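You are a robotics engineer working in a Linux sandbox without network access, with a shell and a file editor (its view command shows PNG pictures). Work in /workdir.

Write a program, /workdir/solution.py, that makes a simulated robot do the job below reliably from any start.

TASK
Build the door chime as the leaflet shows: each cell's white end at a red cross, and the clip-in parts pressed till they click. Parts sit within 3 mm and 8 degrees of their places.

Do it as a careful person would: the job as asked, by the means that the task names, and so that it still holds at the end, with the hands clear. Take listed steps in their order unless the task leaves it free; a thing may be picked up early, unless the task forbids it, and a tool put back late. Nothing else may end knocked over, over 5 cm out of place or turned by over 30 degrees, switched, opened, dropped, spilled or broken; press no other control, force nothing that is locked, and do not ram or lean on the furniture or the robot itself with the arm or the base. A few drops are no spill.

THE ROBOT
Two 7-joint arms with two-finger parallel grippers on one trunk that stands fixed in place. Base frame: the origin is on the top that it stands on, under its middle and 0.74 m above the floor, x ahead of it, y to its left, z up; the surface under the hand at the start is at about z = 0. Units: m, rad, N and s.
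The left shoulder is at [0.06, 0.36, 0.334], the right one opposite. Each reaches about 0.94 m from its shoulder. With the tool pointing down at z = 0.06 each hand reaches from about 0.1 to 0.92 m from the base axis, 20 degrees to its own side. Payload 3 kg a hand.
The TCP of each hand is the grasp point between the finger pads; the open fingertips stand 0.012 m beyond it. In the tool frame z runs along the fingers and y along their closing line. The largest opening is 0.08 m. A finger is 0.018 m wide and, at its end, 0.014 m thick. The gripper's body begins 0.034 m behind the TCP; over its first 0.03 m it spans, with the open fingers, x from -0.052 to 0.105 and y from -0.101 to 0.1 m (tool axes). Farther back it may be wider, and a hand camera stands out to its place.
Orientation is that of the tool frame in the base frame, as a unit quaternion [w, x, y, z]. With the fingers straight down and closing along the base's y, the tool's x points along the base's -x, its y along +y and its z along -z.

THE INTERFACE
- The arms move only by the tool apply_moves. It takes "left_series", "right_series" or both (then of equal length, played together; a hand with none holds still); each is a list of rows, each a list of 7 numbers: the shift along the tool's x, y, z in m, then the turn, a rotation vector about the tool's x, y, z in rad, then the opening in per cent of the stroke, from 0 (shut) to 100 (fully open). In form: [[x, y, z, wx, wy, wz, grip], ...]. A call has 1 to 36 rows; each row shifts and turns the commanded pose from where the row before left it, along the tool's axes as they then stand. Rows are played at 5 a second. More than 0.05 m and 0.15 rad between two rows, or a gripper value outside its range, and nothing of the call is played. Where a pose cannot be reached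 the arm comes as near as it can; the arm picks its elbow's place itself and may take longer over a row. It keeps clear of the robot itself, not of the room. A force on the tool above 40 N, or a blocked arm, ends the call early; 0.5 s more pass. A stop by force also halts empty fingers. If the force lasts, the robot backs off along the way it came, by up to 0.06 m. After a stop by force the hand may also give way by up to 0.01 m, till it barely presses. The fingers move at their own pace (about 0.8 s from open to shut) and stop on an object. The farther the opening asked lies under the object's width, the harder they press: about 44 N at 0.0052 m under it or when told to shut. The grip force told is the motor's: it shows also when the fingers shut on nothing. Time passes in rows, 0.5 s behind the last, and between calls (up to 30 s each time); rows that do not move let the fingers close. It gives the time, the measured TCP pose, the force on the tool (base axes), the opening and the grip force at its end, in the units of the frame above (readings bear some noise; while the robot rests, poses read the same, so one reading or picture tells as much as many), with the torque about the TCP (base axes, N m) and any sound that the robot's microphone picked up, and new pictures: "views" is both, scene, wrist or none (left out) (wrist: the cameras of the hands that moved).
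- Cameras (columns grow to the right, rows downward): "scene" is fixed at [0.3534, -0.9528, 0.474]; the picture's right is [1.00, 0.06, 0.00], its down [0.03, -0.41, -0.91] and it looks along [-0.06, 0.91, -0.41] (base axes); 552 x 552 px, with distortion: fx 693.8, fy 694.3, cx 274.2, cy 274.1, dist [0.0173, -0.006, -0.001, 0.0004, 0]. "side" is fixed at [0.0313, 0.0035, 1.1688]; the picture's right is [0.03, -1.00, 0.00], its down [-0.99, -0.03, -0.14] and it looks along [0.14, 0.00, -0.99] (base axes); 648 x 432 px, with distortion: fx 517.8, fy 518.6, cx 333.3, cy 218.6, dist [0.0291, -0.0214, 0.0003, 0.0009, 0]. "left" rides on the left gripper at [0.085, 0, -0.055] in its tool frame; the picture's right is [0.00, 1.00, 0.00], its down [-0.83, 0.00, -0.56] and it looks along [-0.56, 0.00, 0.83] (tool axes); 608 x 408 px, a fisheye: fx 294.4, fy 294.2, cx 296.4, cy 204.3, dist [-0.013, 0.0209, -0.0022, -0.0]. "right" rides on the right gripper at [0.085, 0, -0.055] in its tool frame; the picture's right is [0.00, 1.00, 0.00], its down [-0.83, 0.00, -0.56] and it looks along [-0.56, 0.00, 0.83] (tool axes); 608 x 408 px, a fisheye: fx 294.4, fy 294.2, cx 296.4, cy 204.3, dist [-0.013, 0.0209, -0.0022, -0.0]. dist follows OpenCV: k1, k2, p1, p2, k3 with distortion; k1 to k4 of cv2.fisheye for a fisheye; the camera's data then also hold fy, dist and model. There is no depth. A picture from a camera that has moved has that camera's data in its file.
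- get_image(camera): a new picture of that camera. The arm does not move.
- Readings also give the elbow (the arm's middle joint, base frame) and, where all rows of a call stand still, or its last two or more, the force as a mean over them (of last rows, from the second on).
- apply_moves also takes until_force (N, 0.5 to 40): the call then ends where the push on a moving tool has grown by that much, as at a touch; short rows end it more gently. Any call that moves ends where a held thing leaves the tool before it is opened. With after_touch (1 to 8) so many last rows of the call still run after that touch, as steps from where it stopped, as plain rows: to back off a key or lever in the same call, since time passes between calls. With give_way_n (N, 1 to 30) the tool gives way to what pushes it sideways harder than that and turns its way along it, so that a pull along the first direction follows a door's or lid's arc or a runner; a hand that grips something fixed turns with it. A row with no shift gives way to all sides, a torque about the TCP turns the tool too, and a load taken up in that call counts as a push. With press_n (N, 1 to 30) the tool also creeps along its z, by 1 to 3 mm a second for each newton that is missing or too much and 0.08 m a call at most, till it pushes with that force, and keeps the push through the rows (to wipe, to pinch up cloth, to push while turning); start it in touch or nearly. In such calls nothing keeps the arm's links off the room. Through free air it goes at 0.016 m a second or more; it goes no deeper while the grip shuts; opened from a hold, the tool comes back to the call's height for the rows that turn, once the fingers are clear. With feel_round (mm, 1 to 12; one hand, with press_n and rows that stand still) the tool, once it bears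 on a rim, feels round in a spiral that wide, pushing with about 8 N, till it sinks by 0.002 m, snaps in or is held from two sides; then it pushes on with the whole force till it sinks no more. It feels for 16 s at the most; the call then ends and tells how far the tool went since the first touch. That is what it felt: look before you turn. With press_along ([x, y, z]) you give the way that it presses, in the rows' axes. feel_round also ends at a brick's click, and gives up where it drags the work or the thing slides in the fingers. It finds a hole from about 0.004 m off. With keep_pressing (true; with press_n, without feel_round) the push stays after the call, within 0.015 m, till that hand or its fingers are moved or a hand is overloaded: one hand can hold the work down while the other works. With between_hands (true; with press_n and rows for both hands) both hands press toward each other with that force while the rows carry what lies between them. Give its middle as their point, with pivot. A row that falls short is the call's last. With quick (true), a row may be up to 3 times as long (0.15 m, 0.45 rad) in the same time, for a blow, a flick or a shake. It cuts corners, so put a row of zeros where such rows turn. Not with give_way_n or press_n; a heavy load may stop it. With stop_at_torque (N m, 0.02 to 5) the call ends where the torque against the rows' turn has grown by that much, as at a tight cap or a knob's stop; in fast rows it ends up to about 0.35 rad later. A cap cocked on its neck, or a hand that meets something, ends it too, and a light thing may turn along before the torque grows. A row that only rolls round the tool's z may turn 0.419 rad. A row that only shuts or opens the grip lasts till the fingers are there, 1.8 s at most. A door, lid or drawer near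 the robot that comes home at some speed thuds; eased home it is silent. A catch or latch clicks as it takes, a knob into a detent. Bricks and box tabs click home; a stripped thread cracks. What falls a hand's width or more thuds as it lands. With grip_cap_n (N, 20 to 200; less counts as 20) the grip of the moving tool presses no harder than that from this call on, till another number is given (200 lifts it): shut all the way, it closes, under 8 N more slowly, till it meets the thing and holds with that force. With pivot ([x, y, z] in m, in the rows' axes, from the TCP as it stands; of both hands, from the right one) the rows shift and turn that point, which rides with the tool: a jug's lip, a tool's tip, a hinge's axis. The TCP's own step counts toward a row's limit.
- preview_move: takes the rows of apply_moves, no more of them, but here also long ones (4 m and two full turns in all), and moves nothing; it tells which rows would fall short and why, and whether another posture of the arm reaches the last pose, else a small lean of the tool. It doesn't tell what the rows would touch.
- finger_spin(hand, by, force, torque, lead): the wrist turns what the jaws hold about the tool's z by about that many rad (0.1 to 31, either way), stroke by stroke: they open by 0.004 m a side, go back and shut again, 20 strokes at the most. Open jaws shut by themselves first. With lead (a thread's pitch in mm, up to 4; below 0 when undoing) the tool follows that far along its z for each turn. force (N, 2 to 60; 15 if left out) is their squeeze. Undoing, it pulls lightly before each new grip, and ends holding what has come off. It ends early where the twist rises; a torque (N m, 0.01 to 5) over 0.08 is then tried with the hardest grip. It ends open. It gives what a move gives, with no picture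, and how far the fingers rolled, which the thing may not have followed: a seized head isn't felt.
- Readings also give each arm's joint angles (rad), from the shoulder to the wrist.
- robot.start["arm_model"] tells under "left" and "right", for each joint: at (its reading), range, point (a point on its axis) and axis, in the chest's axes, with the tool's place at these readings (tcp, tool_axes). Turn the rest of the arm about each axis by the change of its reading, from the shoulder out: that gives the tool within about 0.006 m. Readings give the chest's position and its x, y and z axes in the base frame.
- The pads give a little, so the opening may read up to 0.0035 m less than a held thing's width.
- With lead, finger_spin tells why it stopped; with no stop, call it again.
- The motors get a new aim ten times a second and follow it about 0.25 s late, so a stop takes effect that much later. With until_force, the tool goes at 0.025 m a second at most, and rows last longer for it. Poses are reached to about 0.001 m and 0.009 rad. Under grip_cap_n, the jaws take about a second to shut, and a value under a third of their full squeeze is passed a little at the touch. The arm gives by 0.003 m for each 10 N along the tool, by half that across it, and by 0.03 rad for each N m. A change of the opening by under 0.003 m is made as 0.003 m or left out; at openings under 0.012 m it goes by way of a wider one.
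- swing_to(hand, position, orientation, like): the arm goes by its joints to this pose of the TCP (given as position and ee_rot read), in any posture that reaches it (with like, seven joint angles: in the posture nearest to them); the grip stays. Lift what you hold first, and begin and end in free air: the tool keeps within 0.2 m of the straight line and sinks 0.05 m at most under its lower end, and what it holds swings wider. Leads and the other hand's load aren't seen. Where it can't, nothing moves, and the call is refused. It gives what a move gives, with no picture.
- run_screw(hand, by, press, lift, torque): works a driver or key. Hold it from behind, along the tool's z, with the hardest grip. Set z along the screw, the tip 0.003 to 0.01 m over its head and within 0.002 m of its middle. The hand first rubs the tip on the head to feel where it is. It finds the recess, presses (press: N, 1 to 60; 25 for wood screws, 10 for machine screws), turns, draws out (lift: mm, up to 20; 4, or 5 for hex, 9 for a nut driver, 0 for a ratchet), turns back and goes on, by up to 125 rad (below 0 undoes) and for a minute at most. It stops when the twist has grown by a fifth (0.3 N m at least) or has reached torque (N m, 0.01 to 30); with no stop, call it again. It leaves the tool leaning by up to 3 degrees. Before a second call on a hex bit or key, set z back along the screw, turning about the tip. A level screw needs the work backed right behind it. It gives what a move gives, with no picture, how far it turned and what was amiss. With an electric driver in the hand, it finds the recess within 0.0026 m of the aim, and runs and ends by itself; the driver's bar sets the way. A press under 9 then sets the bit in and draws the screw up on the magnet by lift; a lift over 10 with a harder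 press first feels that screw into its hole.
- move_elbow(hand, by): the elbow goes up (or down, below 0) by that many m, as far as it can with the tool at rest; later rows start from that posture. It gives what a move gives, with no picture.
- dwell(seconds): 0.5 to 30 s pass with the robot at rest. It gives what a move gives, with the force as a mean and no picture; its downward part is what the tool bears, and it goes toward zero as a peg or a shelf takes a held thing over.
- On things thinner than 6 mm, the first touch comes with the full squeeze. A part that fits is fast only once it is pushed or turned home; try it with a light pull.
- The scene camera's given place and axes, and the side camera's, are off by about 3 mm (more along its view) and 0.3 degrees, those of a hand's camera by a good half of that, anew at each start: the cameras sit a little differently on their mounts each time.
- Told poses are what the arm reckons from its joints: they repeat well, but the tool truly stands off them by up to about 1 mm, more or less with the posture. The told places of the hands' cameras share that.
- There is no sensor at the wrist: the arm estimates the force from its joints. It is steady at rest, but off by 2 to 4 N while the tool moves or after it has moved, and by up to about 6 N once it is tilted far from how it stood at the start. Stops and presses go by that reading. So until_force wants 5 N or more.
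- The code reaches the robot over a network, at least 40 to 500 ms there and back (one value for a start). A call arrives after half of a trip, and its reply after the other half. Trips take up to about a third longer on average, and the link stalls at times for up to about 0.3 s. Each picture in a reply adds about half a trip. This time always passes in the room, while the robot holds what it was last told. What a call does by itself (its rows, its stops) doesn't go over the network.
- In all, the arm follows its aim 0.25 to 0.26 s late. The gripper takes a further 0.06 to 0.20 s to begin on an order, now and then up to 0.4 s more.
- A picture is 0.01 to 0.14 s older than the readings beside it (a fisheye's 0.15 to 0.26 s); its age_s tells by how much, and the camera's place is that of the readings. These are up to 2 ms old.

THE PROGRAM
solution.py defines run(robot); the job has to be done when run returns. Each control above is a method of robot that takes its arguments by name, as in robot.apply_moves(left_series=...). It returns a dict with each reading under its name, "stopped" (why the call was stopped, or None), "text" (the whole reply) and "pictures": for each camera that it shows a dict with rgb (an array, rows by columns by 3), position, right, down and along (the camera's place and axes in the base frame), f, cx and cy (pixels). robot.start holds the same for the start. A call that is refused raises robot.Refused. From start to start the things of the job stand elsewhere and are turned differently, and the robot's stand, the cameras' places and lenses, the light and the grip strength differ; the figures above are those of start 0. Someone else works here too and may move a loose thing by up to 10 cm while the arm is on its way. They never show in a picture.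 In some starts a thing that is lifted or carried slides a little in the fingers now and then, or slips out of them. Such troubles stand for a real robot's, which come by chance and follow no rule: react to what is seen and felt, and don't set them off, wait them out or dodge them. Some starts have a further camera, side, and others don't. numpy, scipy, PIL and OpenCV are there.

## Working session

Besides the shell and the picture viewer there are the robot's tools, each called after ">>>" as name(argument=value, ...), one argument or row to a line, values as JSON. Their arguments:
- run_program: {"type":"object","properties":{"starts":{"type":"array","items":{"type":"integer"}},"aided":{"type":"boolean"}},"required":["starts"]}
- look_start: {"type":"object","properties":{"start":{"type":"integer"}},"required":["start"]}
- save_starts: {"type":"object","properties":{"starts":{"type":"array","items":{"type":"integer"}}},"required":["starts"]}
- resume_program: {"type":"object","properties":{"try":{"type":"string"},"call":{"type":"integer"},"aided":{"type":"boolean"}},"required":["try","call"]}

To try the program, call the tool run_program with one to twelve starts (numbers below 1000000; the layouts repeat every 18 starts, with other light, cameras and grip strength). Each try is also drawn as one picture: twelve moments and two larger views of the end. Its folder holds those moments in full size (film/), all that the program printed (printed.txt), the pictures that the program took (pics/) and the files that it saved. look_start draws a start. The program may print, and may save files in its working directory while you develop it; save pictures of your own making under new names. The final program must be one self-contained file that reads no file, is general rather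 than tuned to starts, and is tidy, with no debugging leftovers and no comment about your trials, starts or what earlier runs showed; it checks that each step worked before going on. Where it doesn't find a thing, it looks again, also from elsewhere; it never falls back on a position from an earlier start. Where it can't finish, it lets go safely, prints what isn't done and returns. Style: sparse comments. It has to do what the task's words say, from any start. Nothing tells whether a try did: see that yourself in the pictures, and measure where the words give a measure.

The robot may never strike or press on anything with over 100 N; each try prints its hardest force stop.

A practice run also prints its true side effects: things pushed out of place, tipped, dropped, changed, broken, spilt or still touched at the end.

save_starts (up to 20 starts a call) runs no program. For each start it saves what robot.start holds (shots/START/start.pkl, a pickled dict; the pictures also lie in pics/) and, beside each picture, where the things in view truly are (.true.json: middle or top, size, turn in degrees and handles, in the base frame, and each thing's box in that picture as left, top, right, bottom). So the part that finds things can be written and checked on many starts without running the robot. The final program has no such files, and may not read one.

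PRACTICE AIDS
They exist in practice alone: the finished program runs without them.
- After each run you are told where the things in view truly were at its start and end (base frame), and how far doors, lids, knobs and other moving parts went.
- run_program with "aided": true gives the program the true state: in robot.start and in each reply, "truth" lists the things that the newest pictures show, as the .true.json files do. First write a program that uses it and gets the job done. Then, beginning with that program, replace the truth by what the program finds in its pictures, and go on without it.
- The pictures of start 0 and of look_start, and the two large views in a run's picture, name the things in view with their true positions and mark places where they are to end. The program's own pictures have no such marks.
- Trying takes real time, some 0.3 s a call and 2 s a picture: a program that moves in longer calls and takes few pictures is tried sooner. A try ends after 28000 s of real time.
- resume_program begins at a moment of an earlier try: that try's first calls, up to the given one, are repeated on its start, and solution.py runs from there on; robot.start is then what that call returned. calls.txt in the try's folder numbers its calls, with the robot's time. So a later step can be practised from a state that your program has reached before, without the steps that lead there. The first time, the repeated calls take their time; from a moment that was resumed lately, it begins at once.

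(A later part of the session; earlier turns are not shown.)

```bash
cd /workdir; python - <<'E'
def sub(p,pairs):
    s=open(p).read()
    for a,b in pairs:
        assert s.count(a)==1,(p,a,s.count(a))
        s=s.replace(a,b)
    open(p,'w').write(s)
sub('src/b_models.py',[("UNKNOWN, WOOD, MAT, WHITE = range(4)","UNKNOWN, WOOD, MAT, WHITE, GREY = range(5)")])
sub('src/h_bench.py',[("sorted(hints, key=lambda hint: hint[0])","sorted(hints, key=lambda hint: (hint[2] == GREY, hint[0]))"),
("if part.kind.paint == paint]\n","if paint in (part.kind.paint, GREY)]\n")])
p='src/f_move.py'; s=open(p).read()
a=s.index('def joint_route'); 
s=s[:a]+'''def joint_route(room, start, goals, hand, load, random):
    """Postures to swing through, found by growing trees from both ends."""
    chain = room.chain
    tightest = room.tool_gaps(chain.links(np.array([start, goals[0]]))[:, 7], load).min()
    margin = min(0.03, 0.8 * tightest, tightest - 2 * MM)
    least = min(0, room.arm_gaps(start[None], hand)[0] - 2 * MM)

    def free(first, second):
        path = np.linspace(first, second, int(np.abs(second - first).max() / 0.05) + 2)
        return room.arm_gaps(path, hand).min() > least and room.tool_gaps(chain.links(path)[:, 7], load).min() > margin

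    for goal in goals[:4]:
        if free(start, goal):
            return [goal]
    trees = [[[start]], [[goal] for goal in goals[:4]]]
    for attempt in range(600):
        side = attempt % 2
        branch = trees[side][int(random.random() ** 2 * len(trees[side]))]
        aim = np.where(random.random(7) < 0.5, HOME, trees[1 - side][0][0]) + random.normal(0, 0.4, 7)
        via = np.clip(branch[-1] + random.uniform(0, 0.7, 7) * (aim - branch[-1]), chain.low + 0.2, chain.high - 0.2)
        if not free(branch[-1], via):
            continue
        trees[side].append(branch + [via])
        for other in sorted(trees[1 - side], key=lambda other: np.abs(other[-1] - via).max())[:2]:
            if free(via, other[-1]):
                route = branch + [via] + other[::-1]
                return (route[::-1] if side else route)[1:]
    return None


class Arm:
    """One arm: its readings, its camera, and moves that keep clear of a room."""

    def __init__(self, robot, side):
        self.robot, self.side = robot, side
        self.chain = Chain(side, robot.start["arm_model"][side])
        self.mount = CAMERA
        self.parking = np.array([0.9 if side == "left" else -0.9, -0.45, 0, -2.2, 0, 1.75, 0])
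        self.opening, self.held = 0.08, None
        self.random = np.random.default_rng(0)
        self.take(robot.start)

    def take(self, reply):
        def reading(name):
            return np.array(reply[f"{self.side}_{name}"], float)
        self.pose = frame(reading("position"), Rotation.from_quat(np.roll(reading("ee_rot"), -1)).as_matrix())
        self.angles, self.width = self.chain.angles(reading("joint angles")), float(reading("width"))
        return reply

    def parked(self):
        return gap(self.pose, self.chain.links(self.parking)[7])[0] < 0.03

    def strain(self, places):
        return np.abs(np.linalg.norm(places[..., :2] - self.chain.base[:2, 3], axis=-1) - 0.43)

    def boxes(self):
        """The hand, and the hand with what it holds."""
        hand = hand_boxes(max(self.width, self.opening))
        return hand, hand + Boxes.around(self.held.kind.shape.bounds, self.held.in_hand) if self.held else hand

    def play(self, poses, look=False, **options):
        """Takes the tool through the poses, and stops where the robot stops it; look: with a picture at the end."""
        rows, last = [], self.pose
        for pose in list(poses) + look * [poses[-1]]:
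            rows.append([*step_between(np.eye(4), inverse(last) @ pose).round(6).tolist(), float(np.clip(self.opening / 0.08, 0, 1)) * 100])
            last = pose
        for first in range(0, len(rows), 36):
            views = "wrist" if look and first + 36 >= len(rows) else "none"
            try:
                reply = self.take(self.robot.apply_moves(**{f"{self.side}_series": rows[first:first + 36]}, views=views, **options))
            except self.robot.Refused as refusal:
                raise Trouble(f"the {self.side} arm cannot make that move: {refusal}") from None
            if reply["stopped"]:
                break
        return reply

    def glide(self, poses, look=False, **options):
        reply = self.play(poses, look, **options)
        if reply["stopped"]:
            raise Trouble(f"the {self.side} arm stopped: {reply['stopped']}")
        return self.view(reply) if look else None

    def view(self, reply):
        return View(reply["pictures"][self.side], self.width, self.mount)

    def rise(self, height, opening=None, look=False):
        """Goes straight up, after the fingers have gone to that opening."""
        poses = list(line(self.pose, shifted(self.pose, height * EZ), 0.03, ease=True))
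        if opening is not None:
            self.opening, poses = opening, [self.pose] + poses
        return self.glide(poses, look)

    def draw_back(self):
        """Goes up and then toward the shoulder, away from whatever stands at the back of the table."""
        high = shifted(self.pose, max(0.36 - self.pose[2, 3], 0) * EZ)
        inward = (self.chain.base[:3, 3] - high[:3, 3]) * [1, 1, 0]
        back = shifted(high, inward * np.clip((0.46 - high[0, 3]) / inward[0], 0, 1))
        self.glide([*line(self.pose, high, 0.03), *line(high, back, 0.04)])

    def swing(self, angles, stride=0.9):
        for posture in np.linspace(self.angles, angles, int(np.abs(angles - self.angles).max() / stride) + 2)[1:]:
            tool = self.chain.links(posture)[7]
            try:
                reply = self.take(self.robot.swing_to(
                    hand=self.side, position=tool[:3, 3].tolist(), like=self.chain.readings(posture),
                    orientation=np.roll(Rotation.from_matrix(tool[:3, :3]).as_quat(), 1).tolist()))
            except self.robot.Refused:
                return stride > 0.3 and self.swing(angles, stride / 2)
            if reply["stopped"]:
                raise Trouble(f"the {self.side} arm stopped: {reply['stopped']}")
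        return True

    def straight_way(self, room, hover, goal):
        """Poses that lead to the hover without a change of posture, and leave the way down to the goal open."""
        hand, load = self.boxes()
        margin = min(0.015, 0.8 * room.tool_gaps(np.array([self.pose, hover]), load).min())
        outward = unit(((self.pose[:3, 3] + hover[:3, 3]) / 2 - self.chain.base[:3, 3]) * [1, 1, 0])
        for bulge in (0 * EZ, 0.04 * EZ, 0.1 * EZ + 0.04 * outward, 0.05 * EZ + 0.12 * outward):
            for extra_roll in (0, 2 * np.pi, -2 * np.pi):
                poses = line(self.pose, hover, 0.045, 0.14, extra_roll, bulge, ease=True)
                if len(poses) > 68 or room.tool_gaps(poses, load).min() <= margin:
                    continue
                whole = np.concatenate([poses, line(hover, goal)])
                if trace(room, self.angles[None], whole, hand)[1][0] == len(whole):
                    return poses
        return None

    def headroom(self, room, height):
        """How much of that height the tool can go straight up."""
        hand, load = self.boxes()
        upward = line(self.pose, shifted(self.pose, height * EZ))
        clear = room.tool_gaps(upward, load) > min(0, room.tool_gaps(self.pose[None], load)[0] - MM)
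        return height * min(trace(room, self.angles[None], upward, hand)[1][0], np.argmin(np.r_[clear, False])) / len(upward)

    def swing_clear(self, room, goals):
        """Lifts the tool and swings to one of the postures; where the robot refuses that, it goes by way of a higher one."""
        for level in (0.19, 0.3, 0.4):
            height = self.headroom(room, np.clip(level - self.pose[2, 3], 0, 0.15))
            if height > 0.02:
                self.rise(height)
            route = joint_route(room, self.angles, goals, *self.boxes(), self.random) if goals else None
            if route and all(self.swing(posture) for posture in route):
                return
        raise Trouble(f"no way for the {self.side} arm")

    def travel(self, room, goal, rise=0.0):
        """Goes to a pose the rise above the goal, in a posture from which the goal can be reached; gives the view there."""
        hover = shifted(goal, rise * EZ)
        for _ in range(4):
            way = self.straight_way(room, hover, goal)
            if way is None:
                self.swing_clear(room, entries(room, goal, rise, self.boxes()[0], self.angles))
                continue
            view = self.glide(way[::-2][::-1], look=True, quick=True)
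            if np.dot(gap(self.pose, hover), (1, 0.2)) < 0.012:
                return view
        raise Trouble(f"no way for the {self.side} arm")

    def lower(self, goal, force=7.0, slowly=0.0):
        """Goes over the goal and down to it, the last stretch slowly, unless it meets something; tells whether it heard a click."""
        height = self.pose[2, 3] - goal[2, 3]
        over, low = (shifted(goal, min(rest, height) * EZ) for rest in (max(height - 0.01, slowly), slowly))
        stretches = [(self.pose, over, 0.005), (over, low, 0.005), (low, goal, 0.0017)]
        poses = [pose for start, end, step in stretches if max(gap(start, end)) > 1e-5 for pose in line(start, end, step, 0.03)]
        return bool(self.play(poses or [goal], until_force=force).get("heard"))
'''
s=s.replace('''def trace(room, starts, poses, hand):
    """Follows the poses from each posture, as the robot's controller does; tells how many poses each one gets through."""
''','''def trace(room, starts, poses, hand):
    """Follows the poses from each posture, as the robot's controller does; tells how many poses each one gets through."""
''')
s=s.replace('''    fine = (chain.slack(path) > SLACK) & (np.abs''','''    slack = np.minimum(SLACK, chain.slack(starts) - 0.01)[:, None]
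    least = np.minimum(0, room.arm_gaps(starts, hand) - MM)[:, None].repeat(len(poses), 1)
    fine = (chain.slack(path) > slack) & (np.abs''').replace("room.arm_gaps(path[fine], hand) > 0\n","room.arm_gaps(path[fine], hand) > least[fine]\n")
open(p,'w').write(s)
E
cat > src/i_plan.py <<'E'


# ---------------------------------------------------------------- planning a part's way to its place

RISE = 0.05
YAWS = np.arange(0, 360, 30) * DEG


class Move:
    """One pick and one put: the arm, its grip, and the part's pose afterwards (seat: that pose on the plate)."""

    def __init__(self, arm, grip, pose, seat=None):
        self.arm, self.grip, self.pose, self.seat = arm, grip, pose, seat


class Planner:
    """Finds moves for a part. shunned: (arm, tool pose) pairs that are not to be used."""

    def __init__(self, bench, part, shunned=()):
        self.bench, self.part, self.kind, self.shunned = bench, part, part.kind, shunned
        self.rooms = {arm: bench.room(arm, part, parked=True) for arm in bench.arms}
        self.reached, self.planned, self.last_moves = {}, {}, []
        self.spots = bench.spots(self.rooms[bench.arms[0]], part.centre)

    def reaches(self, arm, tool, opening, margin=1.5 * MM):
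        room, hand = self.rooms[arm], hand_boxes(opening)
        key = (arm.side, tool.round(4).tobytes(), opening)
        if hand.carried(tool[None]).gaps(room.detail).min() < margin:
            return False
        if any(arm is other and np.dot(gap(tool, pose), (1, 0.05)) < 0.01 for other, pose in self.shunned):
            return False
        if len(self.reached) > 1500:
            raise Trouble(f"no way found for the {self.kind.name}")
        if key not in self.reached:
            self.reached[key] = len(entries(room, tool, RISE, hand)) > 0
        return self.reached[key]

    def seatings(self, place):
        """The ways to hold the part in its seat; where the hand has no room for that, it goes in a little tipped."""
        plate = self.bench.plate
        for tips in ((0,), (6, -6, 9, -9)):
            moves = [Move(arm, grip, plate @ seat, seat) for tip in tips for grip in seat_grips(self.kind)
                     for arm in self.bench.arms_for(plate[:3, 3])
                     for seat in [place @ twin @ frame(axes=rot(tip * DEG * EX)) for twin in self.kind.twins]
                     if self.reaches(arm, shifted(plate @ seat @ grip.pose, self.kind.let_go * EZ), grip.width + 4 * MM, 0.5 * MM)]
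            if moves:
                return moves
        raise Trouble(f"no hand gets to the place of the {self.kind.name}")

    def first_move(self, pose, spare):
        """spare: how many moves may come before the seating."""
        key = (pose.round(4).tobytes(), spare)
        if key not in self.planned:
            last = (move for move in self.last_moves if pose[2, 2] > 0.95 and self.reaches(move.arm, pose @ move.grip.pose, move.grip.opening))
            ups = [up for up in sorted(AXES, key=lambda up: turns_needed(self.kind, tuple(up))) if turns_needed(self.kind, tuple(up)) < spare]
            staged = (move for up in ups for move in self.stagings(pose, up) if self.first_move(move.pose, spare - 1))
            self.planned[key] = next(itertools.chain(last, staged), None)
        return self.planned[key]

    def stagings(self, pose, new_up):
        """Moves to a free spot on the table that leave the part with that axis up."""
        picks = ((arm, grip) for grip in table_grips(self.kind, up_axis(pose), new_up) for arm in self.bench.arms_for(pose[:3, 3])
                 if self.reaches(arm, pose @ grip.pose, grip.opening))
        for arm, grip in itertools.islice(picks, 3):
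            for target in self.puts(arm, pose @ grip.pose, grip.shut, grip.opening, new_up):
                yield Move(arm, grip, target)

    def puts(self, arm, tool, hold, opening, up):
        """Poses on the table at which the arm can put the part down; hold: the tool's pose in the part's frame."""
        for spot in self.spots:
            for target in sorted([self.kind.resting(up, yaw, spot) for yaw in YAWS], key=lambda target: gap(tool, target @ hold)[1]):
                if self.reaches(arm, target @ hold, opening, 8 * MM):
                    yield target

    def toward(self, place):
        """The first of the fewest moves that stand the part up and bring it to that place on the plate."""
        self.last_moves = self.seatings(place)
        least = turns_needed(self.kind, tuple(up_axis(self.part.pose)))
        for spare in range(least, min(least + 3, 5)):
            move = self.first_move(self.part.pose, spare)
            if move:
                return move
        raise Trouble(f"no way to take the {self.kind.name} where it lies")

    def aside(self):
        """A move that only takes the part out of the way, or None."""
        return next(self.stagings(self.part.pose, up_axis(self.part.pose)), None)
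E
cat > src/j_work.py <<'E'


# ---------------------------------------------------------------- looking about

CLOSE = ((0.16, 0), (0.2, 25), (0.2, -20), (0.28, 0), (0.3, 30), (0.42, 20))
WIDE = ((0.3, 25), (0.3, 0), (0.42, 20), (0.45, 0))
OVERVIEW = ((0.57, 0.47, 0.46, 10), (0.28, 0.47, 0.41, 34), (0.28, 0.15, 0.41, 34), (0.57, 0.15, 0.46, 10))
NEARLY_STILL = (3 * MM, 3 * MM, 0.7 * MM, 0.002, 0.002, 0.02)


def aimed(point, distance, lean, yaw):
    """The tool's pose at which its camera looks at a point from that distance."""
    axes = yawed(yaw, rot(lean * DEG * EY) @ DOWN)
    return frame(point - axes @ (CAMERA[:3, 3] + distance * CAMERA[:3, 2]), axes)


def heading(tool):
    return np.arctan2(-tool[0, 1], tool[1, 1])


def levelled(kind, pose, like):
    """The pose, lying as flat and as high as the other one."""
    up = up_axis(like)
    axes = Rotation.align_vectors([like[:3, :3] @ up], [pose[:3, :3] @ up])[0].as_matrix() @ pose[:3, :3]
    return frame(np.r_[apply(pose, kind.centre)[:2], apply(like, kind.centre)[2]] - axes @ kind.centre, axes)


class Scout(Bench):
    """Takes the cameras about and keeps the bench up to date."""

    def park(self, arm):
        if not arm.parked():
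            arm.swing_clear(self.room(arm), [arm.parking])

    def go(self, arm, goal, rise=0.0):
        self.park(self.other(arm))
        return arm.travel(self.room(arm), goal, rise)

    def look(self, point, stances=CLOSE, unlike=(), arms=None):
        """A view of a point from one of the stances (distance, lean), from another side than the given views."""
        hand = hand_boxes(0.08)
        for (distance, lean), arm in itertools.product(stances, arms or self.arms_for(point)):
            room, away = self.room(arm, parked=True), point - arm.chain.base[:3, 3]
            handy = np.arctan2(away[1], away[0]) if arm.parked() else heading(arm.pose)
            for turn in np.radians([0, 30, -30, 60, -60, 90, -90, 135, -135, 180]):
                tool = aimed(point, distance, lean, handy + turn)
                if (all(gap(tool, view.tool)[1] > 1.0 for view in unlike) and room.tool_gaps(tool[None], hand)[0] > 0.02
                        and entries(room, tool, 0.0, hand)):
                    arm.opening = 0.08
                    return self.go(arm, tool)
        raise Trouble("no camera can be brought there")

    def overview(self, arm, shift):
        """Views of this arm's half of the table from high up."""
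        views, side = [], np.sign(arm.chain.base[1, 3])
        for x, y, distance, lean in OVERVIEW:
            with contextlib.suppress(Trouble):
                views.append(self.go(arm, aimed(np.array([x, side * y, 0]) + shift, distance, lean, 0)))
        return views

    def survey(self):
        for arm in self.arms:
            arm.draw_back()
        taken = {arm: [] for arm in self.arms[::-1]}
        for shift in ((0, 0, 0), (-0.04, 0.12, 0), (-0.04, -0.12, 0)):
            for arm in taken:
                taken[arm] += self.overview(arm, shift)
            views = sum(taken.values(), [])
            self.plate, self.leaflet = (find_plate(views), find_leaflet(views)) if views else (None, None)
            if self.plate is not None and self.leaflet is not None:
                break
        else:
            raise Trouble("the back plate or the leaflet is not to be seen")
        for arm in self.arms:
            self.tune(arm)
            for view in taken[arm]:
                view.mount = arm.mount
        leaflet = find_leaflet(views)
        self.leaflet = self.leaflet if leaflet is None else leaflet
        self.chart_table(views)

    def tune(self, arm):
        """Finds how the camera really sits on this hand."""
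        views = []
        for _ in range(3):
            with contextlib.suppress(Trouble):
                views.append(self.look(self.plate[:3, 3], ((0.2, 0), (0.24, 15), (0.28, 0), (0.3, 30)), views, [arm]))
        if len(views) > 1:
            arm.mount, self.plate = calibrate(views, self.plate, self.scene()[1:])

    def follow_plate(self, view, without=None):
        """The plate lies loose on its mat, so it is measured anew."""
        for reaches, sigma in (((5, 3, 2), NEARLY_STILL), ((24, 12, 6, 3, 2), ON_TABLE)):
            pose, quality = fit([view], PLATE, self.plate, self.scene(without)[1:], sigma, reaches)
            note('plate', step_between(self.plate, pose), quality)
            if quality > 0.45:
                self.plate = frame(pose[:3, 3], yawed(np.arctan2(pose[1, 0], pose[0, 0])))
                return
        raise Trouble("the back plate is not where it was")

    def search(self, kind, near):
        """Looks for a part: round where it was last seen, then at unknown small things, then all over the table."""
        ring = [near + 0.13 * np.array([np.cos(angle), np.sin(angle), 0]) for angle in YAWS[::4]]
        looks = [(near, WIDE), (near, CLOSE)] + [(place, WIDE) for place in ring]
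        looks += [(boxes.centres[0] * [1, 1, 0], CLOSE) for boxes in self.clutter if boxes.halves.max() < 0.06 and self.clearances(boxes.centres)[0] > 0]
        looks += [(self.plate[:3, 3] + (x, y, 0), WIDE) for y in (0, 0.28, 0.52, -0.28, -0.52) for x in (-0.13, 0.08, 0.3)]
        views = []
        for place, stances in looks:
            with contextlib.suppress(Trouble):
                views.append(self.look(place, stances, views[-1:] if stances is CLOSE else ()))
                self.notice(views[-1:])
                self.notice_bars(views[-1:])
            if kind not in self.missing():
                return
        raise Trouble(f"no {kind.name} is to be seen")

    def locate(self, view, part):
        """Measures a part that lies about where it was seen last; tells whether it is there."""
        kind = part.kind
        if kind in BARS:
            chart = Chart(part.pose @ frame(2 * kind.centre), 0.125, 0.25 * MM)
            pose, quality = find_bar([view], kind, chart, np.arange(-3, 3.1, 0.25), self.scene(part), np.abs(chart.offsets[..., 1]) < 0.016)
            found = quality > 0.3
        else:
            pose, quality = fit([view], kind.shape, part.pose, self.scene(part), part.sigma, (8, 4, 2))
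            found = quality > 0.5
        note('locate', step_between(part.pose, pose), quality)
        if found:
            part.pose = pose if part.sigma is ASKEW else levelled(kind, pose, part.pose)
        return found

    def inspect(self, part):
        """Makes sure how a part lies, or forgets it."""
        views, place = [], part.centre
        while len(views) < 3 and not part.checked and part in self.loose:
            views.append(self.look(place, CLOSE[1:] if part.kind in BARS else CLOSE, views))
            if part.kind in BARS:
                part.checked = self.locate(views[-1], part)
                continue
            self.notice(views[-1:])
            sighting = self.recognise(views, part.kind.paint, place, part) if part in self.loose else None
            note('inspect', part.kind.name, sighting and (sighting.kind.name, up_axis(sighting.pose), sighting.quality, sighting.match, sighting.lead, sighting.sigma is ASKEW))
            if sighting:
                part.kind, part.pose, part.sigma = sighting.kind, sighting.pose, sighting.sigma
                part.checked = len(views) == 3 or (sighting.lead > 0.04 and len(views) > (sighting.sigma is ASKEW))
        if part.checked:
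            self.clutter = [boxes for boxes in self.clutter if boxes.distances(part.centre[None]).min() > 0]
        else:
            self.loose = [other for other in self.loose if other is not part]
            self.last_seen[part.kind] = place
            raise Trouble(f"the {part.kind.name} is not where it was")


# ---------------------------------------------------------------- the work

IN_FINGERS = (2 * MM, 0.5 * MM, 3 * MM, 0.004, 0.1, 0.004)
IN_SEAT = (1 * MM, 1 * MM, 5 * MM, 0.1, 0.1, 0.03)
PUSHES = (15, 24, 33)


class Builder(Scout):
    """Picks, puts and presses."""

    def pick(self, arm, part, grip):
        arm.opening, planned = grip.opening, part.pose
        self.last_aim = (arm, planned @ grip.pose)
        view = self.go(arm, planned @ grip.pose, RISE)
        part.checked = False
        if not self.locate(view, part) or np.dot(gap(planned, part.pose), (1, 0.04)) > 8 * MM:
            raise Trouble(f"the {part.kind.name} is not where it was")
        goal = part.pose @ grip.pose
        arm.lower(goal)
        miss = (inverse(arm.pose) @ goal)[:3, 3]
        note('at part', miss)
        if np.linalg.norm(miss) > 2.5 * MM:
            raise Trouble(f"the fingers met something on their way to the {part.kind.name}")
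        self.loose.remove(part)
        arm.held, part.in_hand = part, frame(miss * [1, 0, 1]) @ inverse(grip.shut)
        view = arm.rise(RISE, 0.0, look=part.kind in BARS)
        note('width', arm.width - grip.width)
        if not -4 * MM < arm.width - grip.width < 1.5 * MM:
            raise Trouble(f"the fingers did not get the {part.kind.name}")
        if view:
            self.check_bar(arm, view)

    def check_bar(self, arm, view):
        """The opening can't tell so thin a thing from nothing, so its edge has to show."""
        part = arm.held
        chart = Chart(view.tool @ part.in_hand @ frame(2 * part.kind.centre), 0.125, 0.25 * MM)
        pose, score = find_bar([view], part.kind, chart, [0], [], np.abs(chart.offsets[..., 1]) < 0.008)
        note('bar in hand', step_between(part.in_hand, inverse(view.tool) @ pose), score)
        if score < 0.1:
            raise Trouble(f"the fingers did not get the {part.kind.name}")

    def check_hold(self, arm, view):
        """Measures how the part sits in the fingers, where it may have slid."""
        part, fits = arm.held, []
        if part.kind in BARS:
            return
        for slide, reaches in ((0, (6, 3, 2)), (0, (18, 9, 4, 2)), (5 * MM, (18, 9, 4, 2)), (10 * MM, (18, 9, 4, 2))):
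            start = shifted(view.tool @ part.in_hand, -slide * EZ)
            fits.append(fit([view], part.kind.shape, start, self.scene(part), IN_FINGERS, reaches, view.tool[:3, :3]))
            note('hold', step_between(part.in_hand, inverse(view.tool) @ fits[-1][0]), fits[-1][1])
            if fits[-1][1] > 0.7:
                break
        pose, quality = max(fits, key=lambda option: option[1] + 0.08 * (option is fits[0]))
        if quality < 0.35:
            raise Trouble(f"the {part.kind.name} does not sit in the fingers as it should")
        part.in_hand = inverse(view.tool) @ pose

    def let_go(self, arm, opening, look=False):
        part, arm.held = arm.held, None
        part.pose = arm.pose @ part.in_hand
        self.loose.append(part)
        return arm.rise(RISE, opening, look)

    def carry(self, arm, pose):
        """Brings the held part over a pose, and gives the view there."""
        goal = pose @ inverse(arm.held.in_hand)
        self.last_aim = (arm, goal)
        view = self.go(arm, goal, RISE)
        self.check_hold(arm, view)
        return view

    def goal_for(self, arm, pose, clearance=0.0):
        """The tool's pose that gives the held part that pose, if the hand has room there."""
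        goal = pose @ inverse(arm.held.in_hand)
        if self.room(arm).tool_gaps(shifted(goal, clearance * EZ)[None], arm.boxes()[0])[0] < -1.5 * MM:
            raise Trouble(f"the {arm.held.kind.name} has slid too far in the fingers")
        return goal

    def put(self, arm, pose, opening):
        part = arm.held
        self.carry(arm, pose)
        goal = self.goal_for(arm, pose)
        arm.lower(goal)
        note('put', step_between(goal, arm.pose))
        if arm.pose[2, 3] - goal[2, 3] > 3.5 * MM:
            raise Trouble(f"the {part.kind.name} met something on its way down")
        self.let_go(arm, opening)
        part.pose, part.sigma, part.checked = levelled(part.kind, part.pose, pose), ON_TABLE, True

    def push(self, arm, home, forces):
        """Pushes down ever harder till it clicks, unless the tool stays too high for that; home: its pose once all is in."""
        for force in forces:
            clicked = arm.lower(shifted(home, -force / 2500 * EZ), force, force / 2500 + 9 * MM)
            note('push', force, step_between(home, arm.pose), clicked)
            if clicked or arm.pose[2, 3] - home[2, 3] > 5 * MM:
                return clicked
        return False

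    def insert(self, arm, move):
        """Takes the held part down into its seat; tells whether it clicked."""
        part = arm.held
        view = self.carry(arm, shifted(move.pose, part.kind.let_go * EZ))
        for offset in ((0, 0, 0), (0, 0, 0), (1, 1, 0), (-1, -1, 0), (1, -1, 0), (-1, 1, 0)):
            self.follow_plate(view)
            pose = self.plate @ frame(np.array(offset) * MM) @ move.seat
            home = self.goal_for(arm, pose, part.kind.let_go)
            if part.kind.let_go:
                arm.lower(shifted(home, part.kind.let_go * EZ), 7, 6 * MM)
                note('bar down', step_between(home, arm.pose))
                clicked = False
            else:
                clicked = self.push(arm, home, PUSHES[:1] if move.seat[2, 2] < 0.999 else PUSHES)
            if clicked or arm.pose[2, 3] - home[2, 3] < max(5 * MM, part.kind.let_go + 1.5 * MM):
                return clicked
            view = arm.rise(0.02, look=True)
            self.check_hold(arm, view)
        raise Trouble(f"the {part.kind.name} does not go into its place")

    def press(self, kind, seat):
        """Presses a part home with shut fingers; tells whether it clicked and how high it then stands."""
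        others = [entry for entry in self.seated if entry[1] is not seat]
        tools = [seat @ frame((kind.top + FINGERTIP) * EZ, yawed(yaw, DOWN)) for yaw in YAWS[::3]]
        options = [(arm, tool) for arm in self.arms_for(self.plate[:3, 3]) for tool in sorted(tools, key=lambda tool: gap(arm.pose, self.plate @ tool)[1])]
        for arm, tool in options:
            room, touch = self.room(arm, parked=True), shifted(self.plate @ tool, 3 * MM * EZ)
            if room.tool_gaps(touch[None], hand_boxes(0.0))[0] > 0.5 * MM and entries(room, touch, 0.03, hand_boxes(0.0)):
                arm.opening = 0.0
                self.go(arm, touch, 0.03)
                clicked = self.push(arm, self.plate @ tool, PUSHES)
                height = arm.pose[2, 3] - (self.plate @ tool)[2, 3]
                return clicked, height, arm.rise(RISE + 0.02, look=True)
        raise Trouble(f"no hand gets to the top of the {kind.name}")

    def sits(self, view, kind, seat):
        """Whether the view shows the part in its seat."""
        if kind in BARS:
            return True
        pose = self.plate @ seat
        others = [thing for thing in self.scene() if not (thing[0] is kind.shape and np.allclose(thing[1], pose))]
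        found, quality = fit([view], kind.shape, pose, others, IN_SEAT, (8, 4, 2), pose[:3, :3])
        note('sits', step_between(pose, found), quality)
        shift, turn = gap(pose, found)
        return quality > 0.4 and shift < 2.5 * MM and turn < 6 * DEG

    def seat(self, arm, move, place):
        part = arm.held
        clicked = self.insert(arm, move)
        view = self.let_go(arm, move.grip.width + 4 * MM, look=True)
        seat = min((place @ twin for twin in part.kind.twins), key=lambda seat: gap(seat, move.seat)[1])
        self.loose.remove(part)
        self.seated.append((part.kind, seat))
        try:
            self.follow_plate(view)
            if not (clicked and self.sits(view, part.kind, seat)):
                clicked, height, view = self.press(part.kind, seat)
                self.follow_plate(view)
                if not self.sits(view, part.kind, seat) or (not clicked and height > 2.5 * MM):
                    raise Trouble(f"the {part.kind.name} is not home")
        except Trouble:
            self.seated.pop()
            self.loose.append(part)
            part.sigma = ASKEW
            raise

    def set_down(self, arm):
        """Puts what the hand holds on the table; if that can't be done well, as gently as it can."""
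        part, opening = arm.held, min(arm.width + 0.012, 0.08)
        now = arm.pose @ part.in_hand
        places = Planner(self, part).puts(arm, arm.pose, inverse(part.in_hand), opening, up_axis(now))
        for pose in itertools.chain([part.pose] * (part.sigma is ON_TABLE), itertools.islice(places, 0, 30, 12)):
            with contextlib.suppress(Trouble):
                return self.put(arm, pose, opening)
            if not self.still_holds(arm):
                return None
            arm.rise(arm.headroom(self.room(arm), RISE))
        spot = self.spots(self.room(arm), now[:3, 3])[0]
        with contextlib.suppress(Trouble):
            low = arm.boxes()[1].carried(arm.pose[None]).lowest().min()
            self.go(arm, shifted(arm.pose, (spot - now[:3, 3]) * [1, 1, 0] + (3 * MM - low) * EZ), RISE)
        arm.lower(shifted(arm.pose, -arm.boxes()[1].carried(arm.pose[None]).lowest().min() * EZ))
        return self.let_go(arm, opening)

    def still_holds(self, arm):
        if arm.held and arm.width < (0.1 if arm.held.kind in BARS else 5) * MM:
            self.last_seen[arm.held.kind], arm.held = arm.pose[:3, 3] * [1, 1, 0], None
        return arm.held is not None

    def free_hands(self):
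        """After a trouble: gets each hand off whatever it touches, and empties it."""
        for arm in self.arms:
            if not arm.parked() or arm.held:
                arm.play([arm.pose])
                self.still_holds(arm)
                if arm.pose[2, 3] < 0.09:
                    arm.rise(RISE)
                if self.still_holds(arm):
                    part = arm.held
                    self.set_down(arm)
                    part.checked = False

    def make_room(self, part):
        """Takes a part that lies close by out of the way."""
        for other in sorted(self.loose, key=lambda other: other.distance(part.centre)):
            if other is not part and other.kind not in BARS and other.distance(part.centre) < 0.1:
                self.inspect(other)
                planner = Planner(self, other)
                planner.spots = [spot for spot in planner.spots if np.linalg.norm(spot - part.centre) > 0.16]
                move = planner.aside()
                if move:
                    self.pick(move.arm, other, move.grip)
                    return self.put(move.arm, move.pose, move.grip.opening)
        raise Trouble(f"no way to take the {part.kind.name} where it lies")

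    def advance(self, kind, place, shunned):
        """Makes one move toward a step of the leaflet; tells whether the step is done."""
        if not any(part.kind is kind for part in self.loose) or (kind in self.missing() and kind in self.last_seen):
            self.search(kind, self.last_seen.pop(kind, self.plate[:3, 3]))
        part = min((part for part in self.loose if part.kind is kind),
                   key=lambda part: (part.setbacks // 3, not part.checked, min(arm.strain(part.centre) + 0.3 * arm.parked() for arm in self.arms)))
        part.setbacks += 1
        self.inspect(part)
        if part.kind is not kind:
            return False
        for avoided in [shunned, ()][not shunned:]:
            with contextlib.suppress(Trouble):
                move = Planner(self, part, avoided).toward(place)
                break
        else:
            self.make_room(part)
            return False
        note('move', kind.name, move.arm.side, part.centre, up_axis(part.pose), '->', move.pose[:3, 3], up_axis(move.pose), move.seat is not None)
        self.pick(move.arm, part, move.grip)
        if move.seat is None:
            self.put(move.arm, move.pose, move.grip.opening)
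        else:
            self.seat(move.arm, move, place)
        part.setbacks -= 1
        return move.seat is not None

    def install(self, kind, place):
        shunned, troubles = [], 0
        for _ in range(24):
            self.last_aim = None
            try:
                if self.advance(kind, place, shunned):
                    return
            except Trouble as trouble:
                print(f"{trouble}; trying again")
                troubles += 1
                if troubles > 8:
                    raise
                shunned += [self.last_aim] if self.last_aim else []
                with contextlib.suppress(Trouble):
                    self.free_hands()
                    if self.last_aim and kind not in self.missing():
                        self.notice([self.look(self.last_aim[1][:3, 3] * [1, 1, 0], WIDE)], anything=True)
        raise Trouble(f"the {kind.name} does not get to its place")

    def withdraw(self):
        with contextlib.suppress(Trouble):
            self.free_hands()
        for arm in self.arms:
            with contextlib.suppress(Trouble):
                self.park(arm)


def run(robot):
    builder = Builder(robot)
    try:
        builder.survey()
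        for kind, place in STEPS:
            builder.install(kind, place)
        print("The door chime is built.")
    except Trouble as trouble:
        left = ", ".join(kind.name for kind, _ in STEPS[len(builder.seated):])
        print(f"Stopped, as {trouble}. Not fitted: {left}.")
    builder.withdraw()
E
python - <<'E'
def sub(p,pairs):
    s=open(p).read()
    for a,b in pairs:
        assert s.count(a)==1,(p,a,s.count(a))
        s=s.replace(a,b)
    open(p,'w').write(s)
sub('/workdir/src/j_work.py',[("        others = [entry for entry in self.seated if entry[1] is not seat]\n","")])
sub('/workdir/src/h_bench.py',[("self.plate = self.leaflet = self.free = None\n","self.plate = self.leaflet = self.free = self.last_aim = None\n        self.last_seen = {}\n")])
sub('/workdir/src/c_xchart.py',[('''        self.points = self.places(np.indices(2 * [2 * self.middle + 1]).transpose(1, 2, 0))
''','''        cells = np.indices(2 * [2 * self.middle + 1]).transpose(1, 2, 0)
        self.offsets, self.points = (cells - self.middle) * cell, self.places(cells)
''')])
sub('/workdir/src/b_models.py',[("        self.let_go = let_go * MM\n","        self.let_go = let_go * MM\n        self.top = 0.1 - self.shape.cast(np.array([5 * MM, 1e-5, 0.1]), -EZ[None])[0][0]\n")])
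E
python -c "
from dev import *
print([(k.name,round(k.top*1e3,1)) for k in KIT])"
```

```text
[('coil', np.float64(30.3)), ('terminal block', np.float64(20.0)), ('cell', np.float64(25.9)), ('strap', np.float64(12.0)), ('long resonator', np.float64(34.0)), ('short resonator', np.float64(34.0)), ('bar mount', np.float64(11.0)), ('long tone bar', np.float64(26.0)), ('short tone bar', np.float64(26.0))]
```

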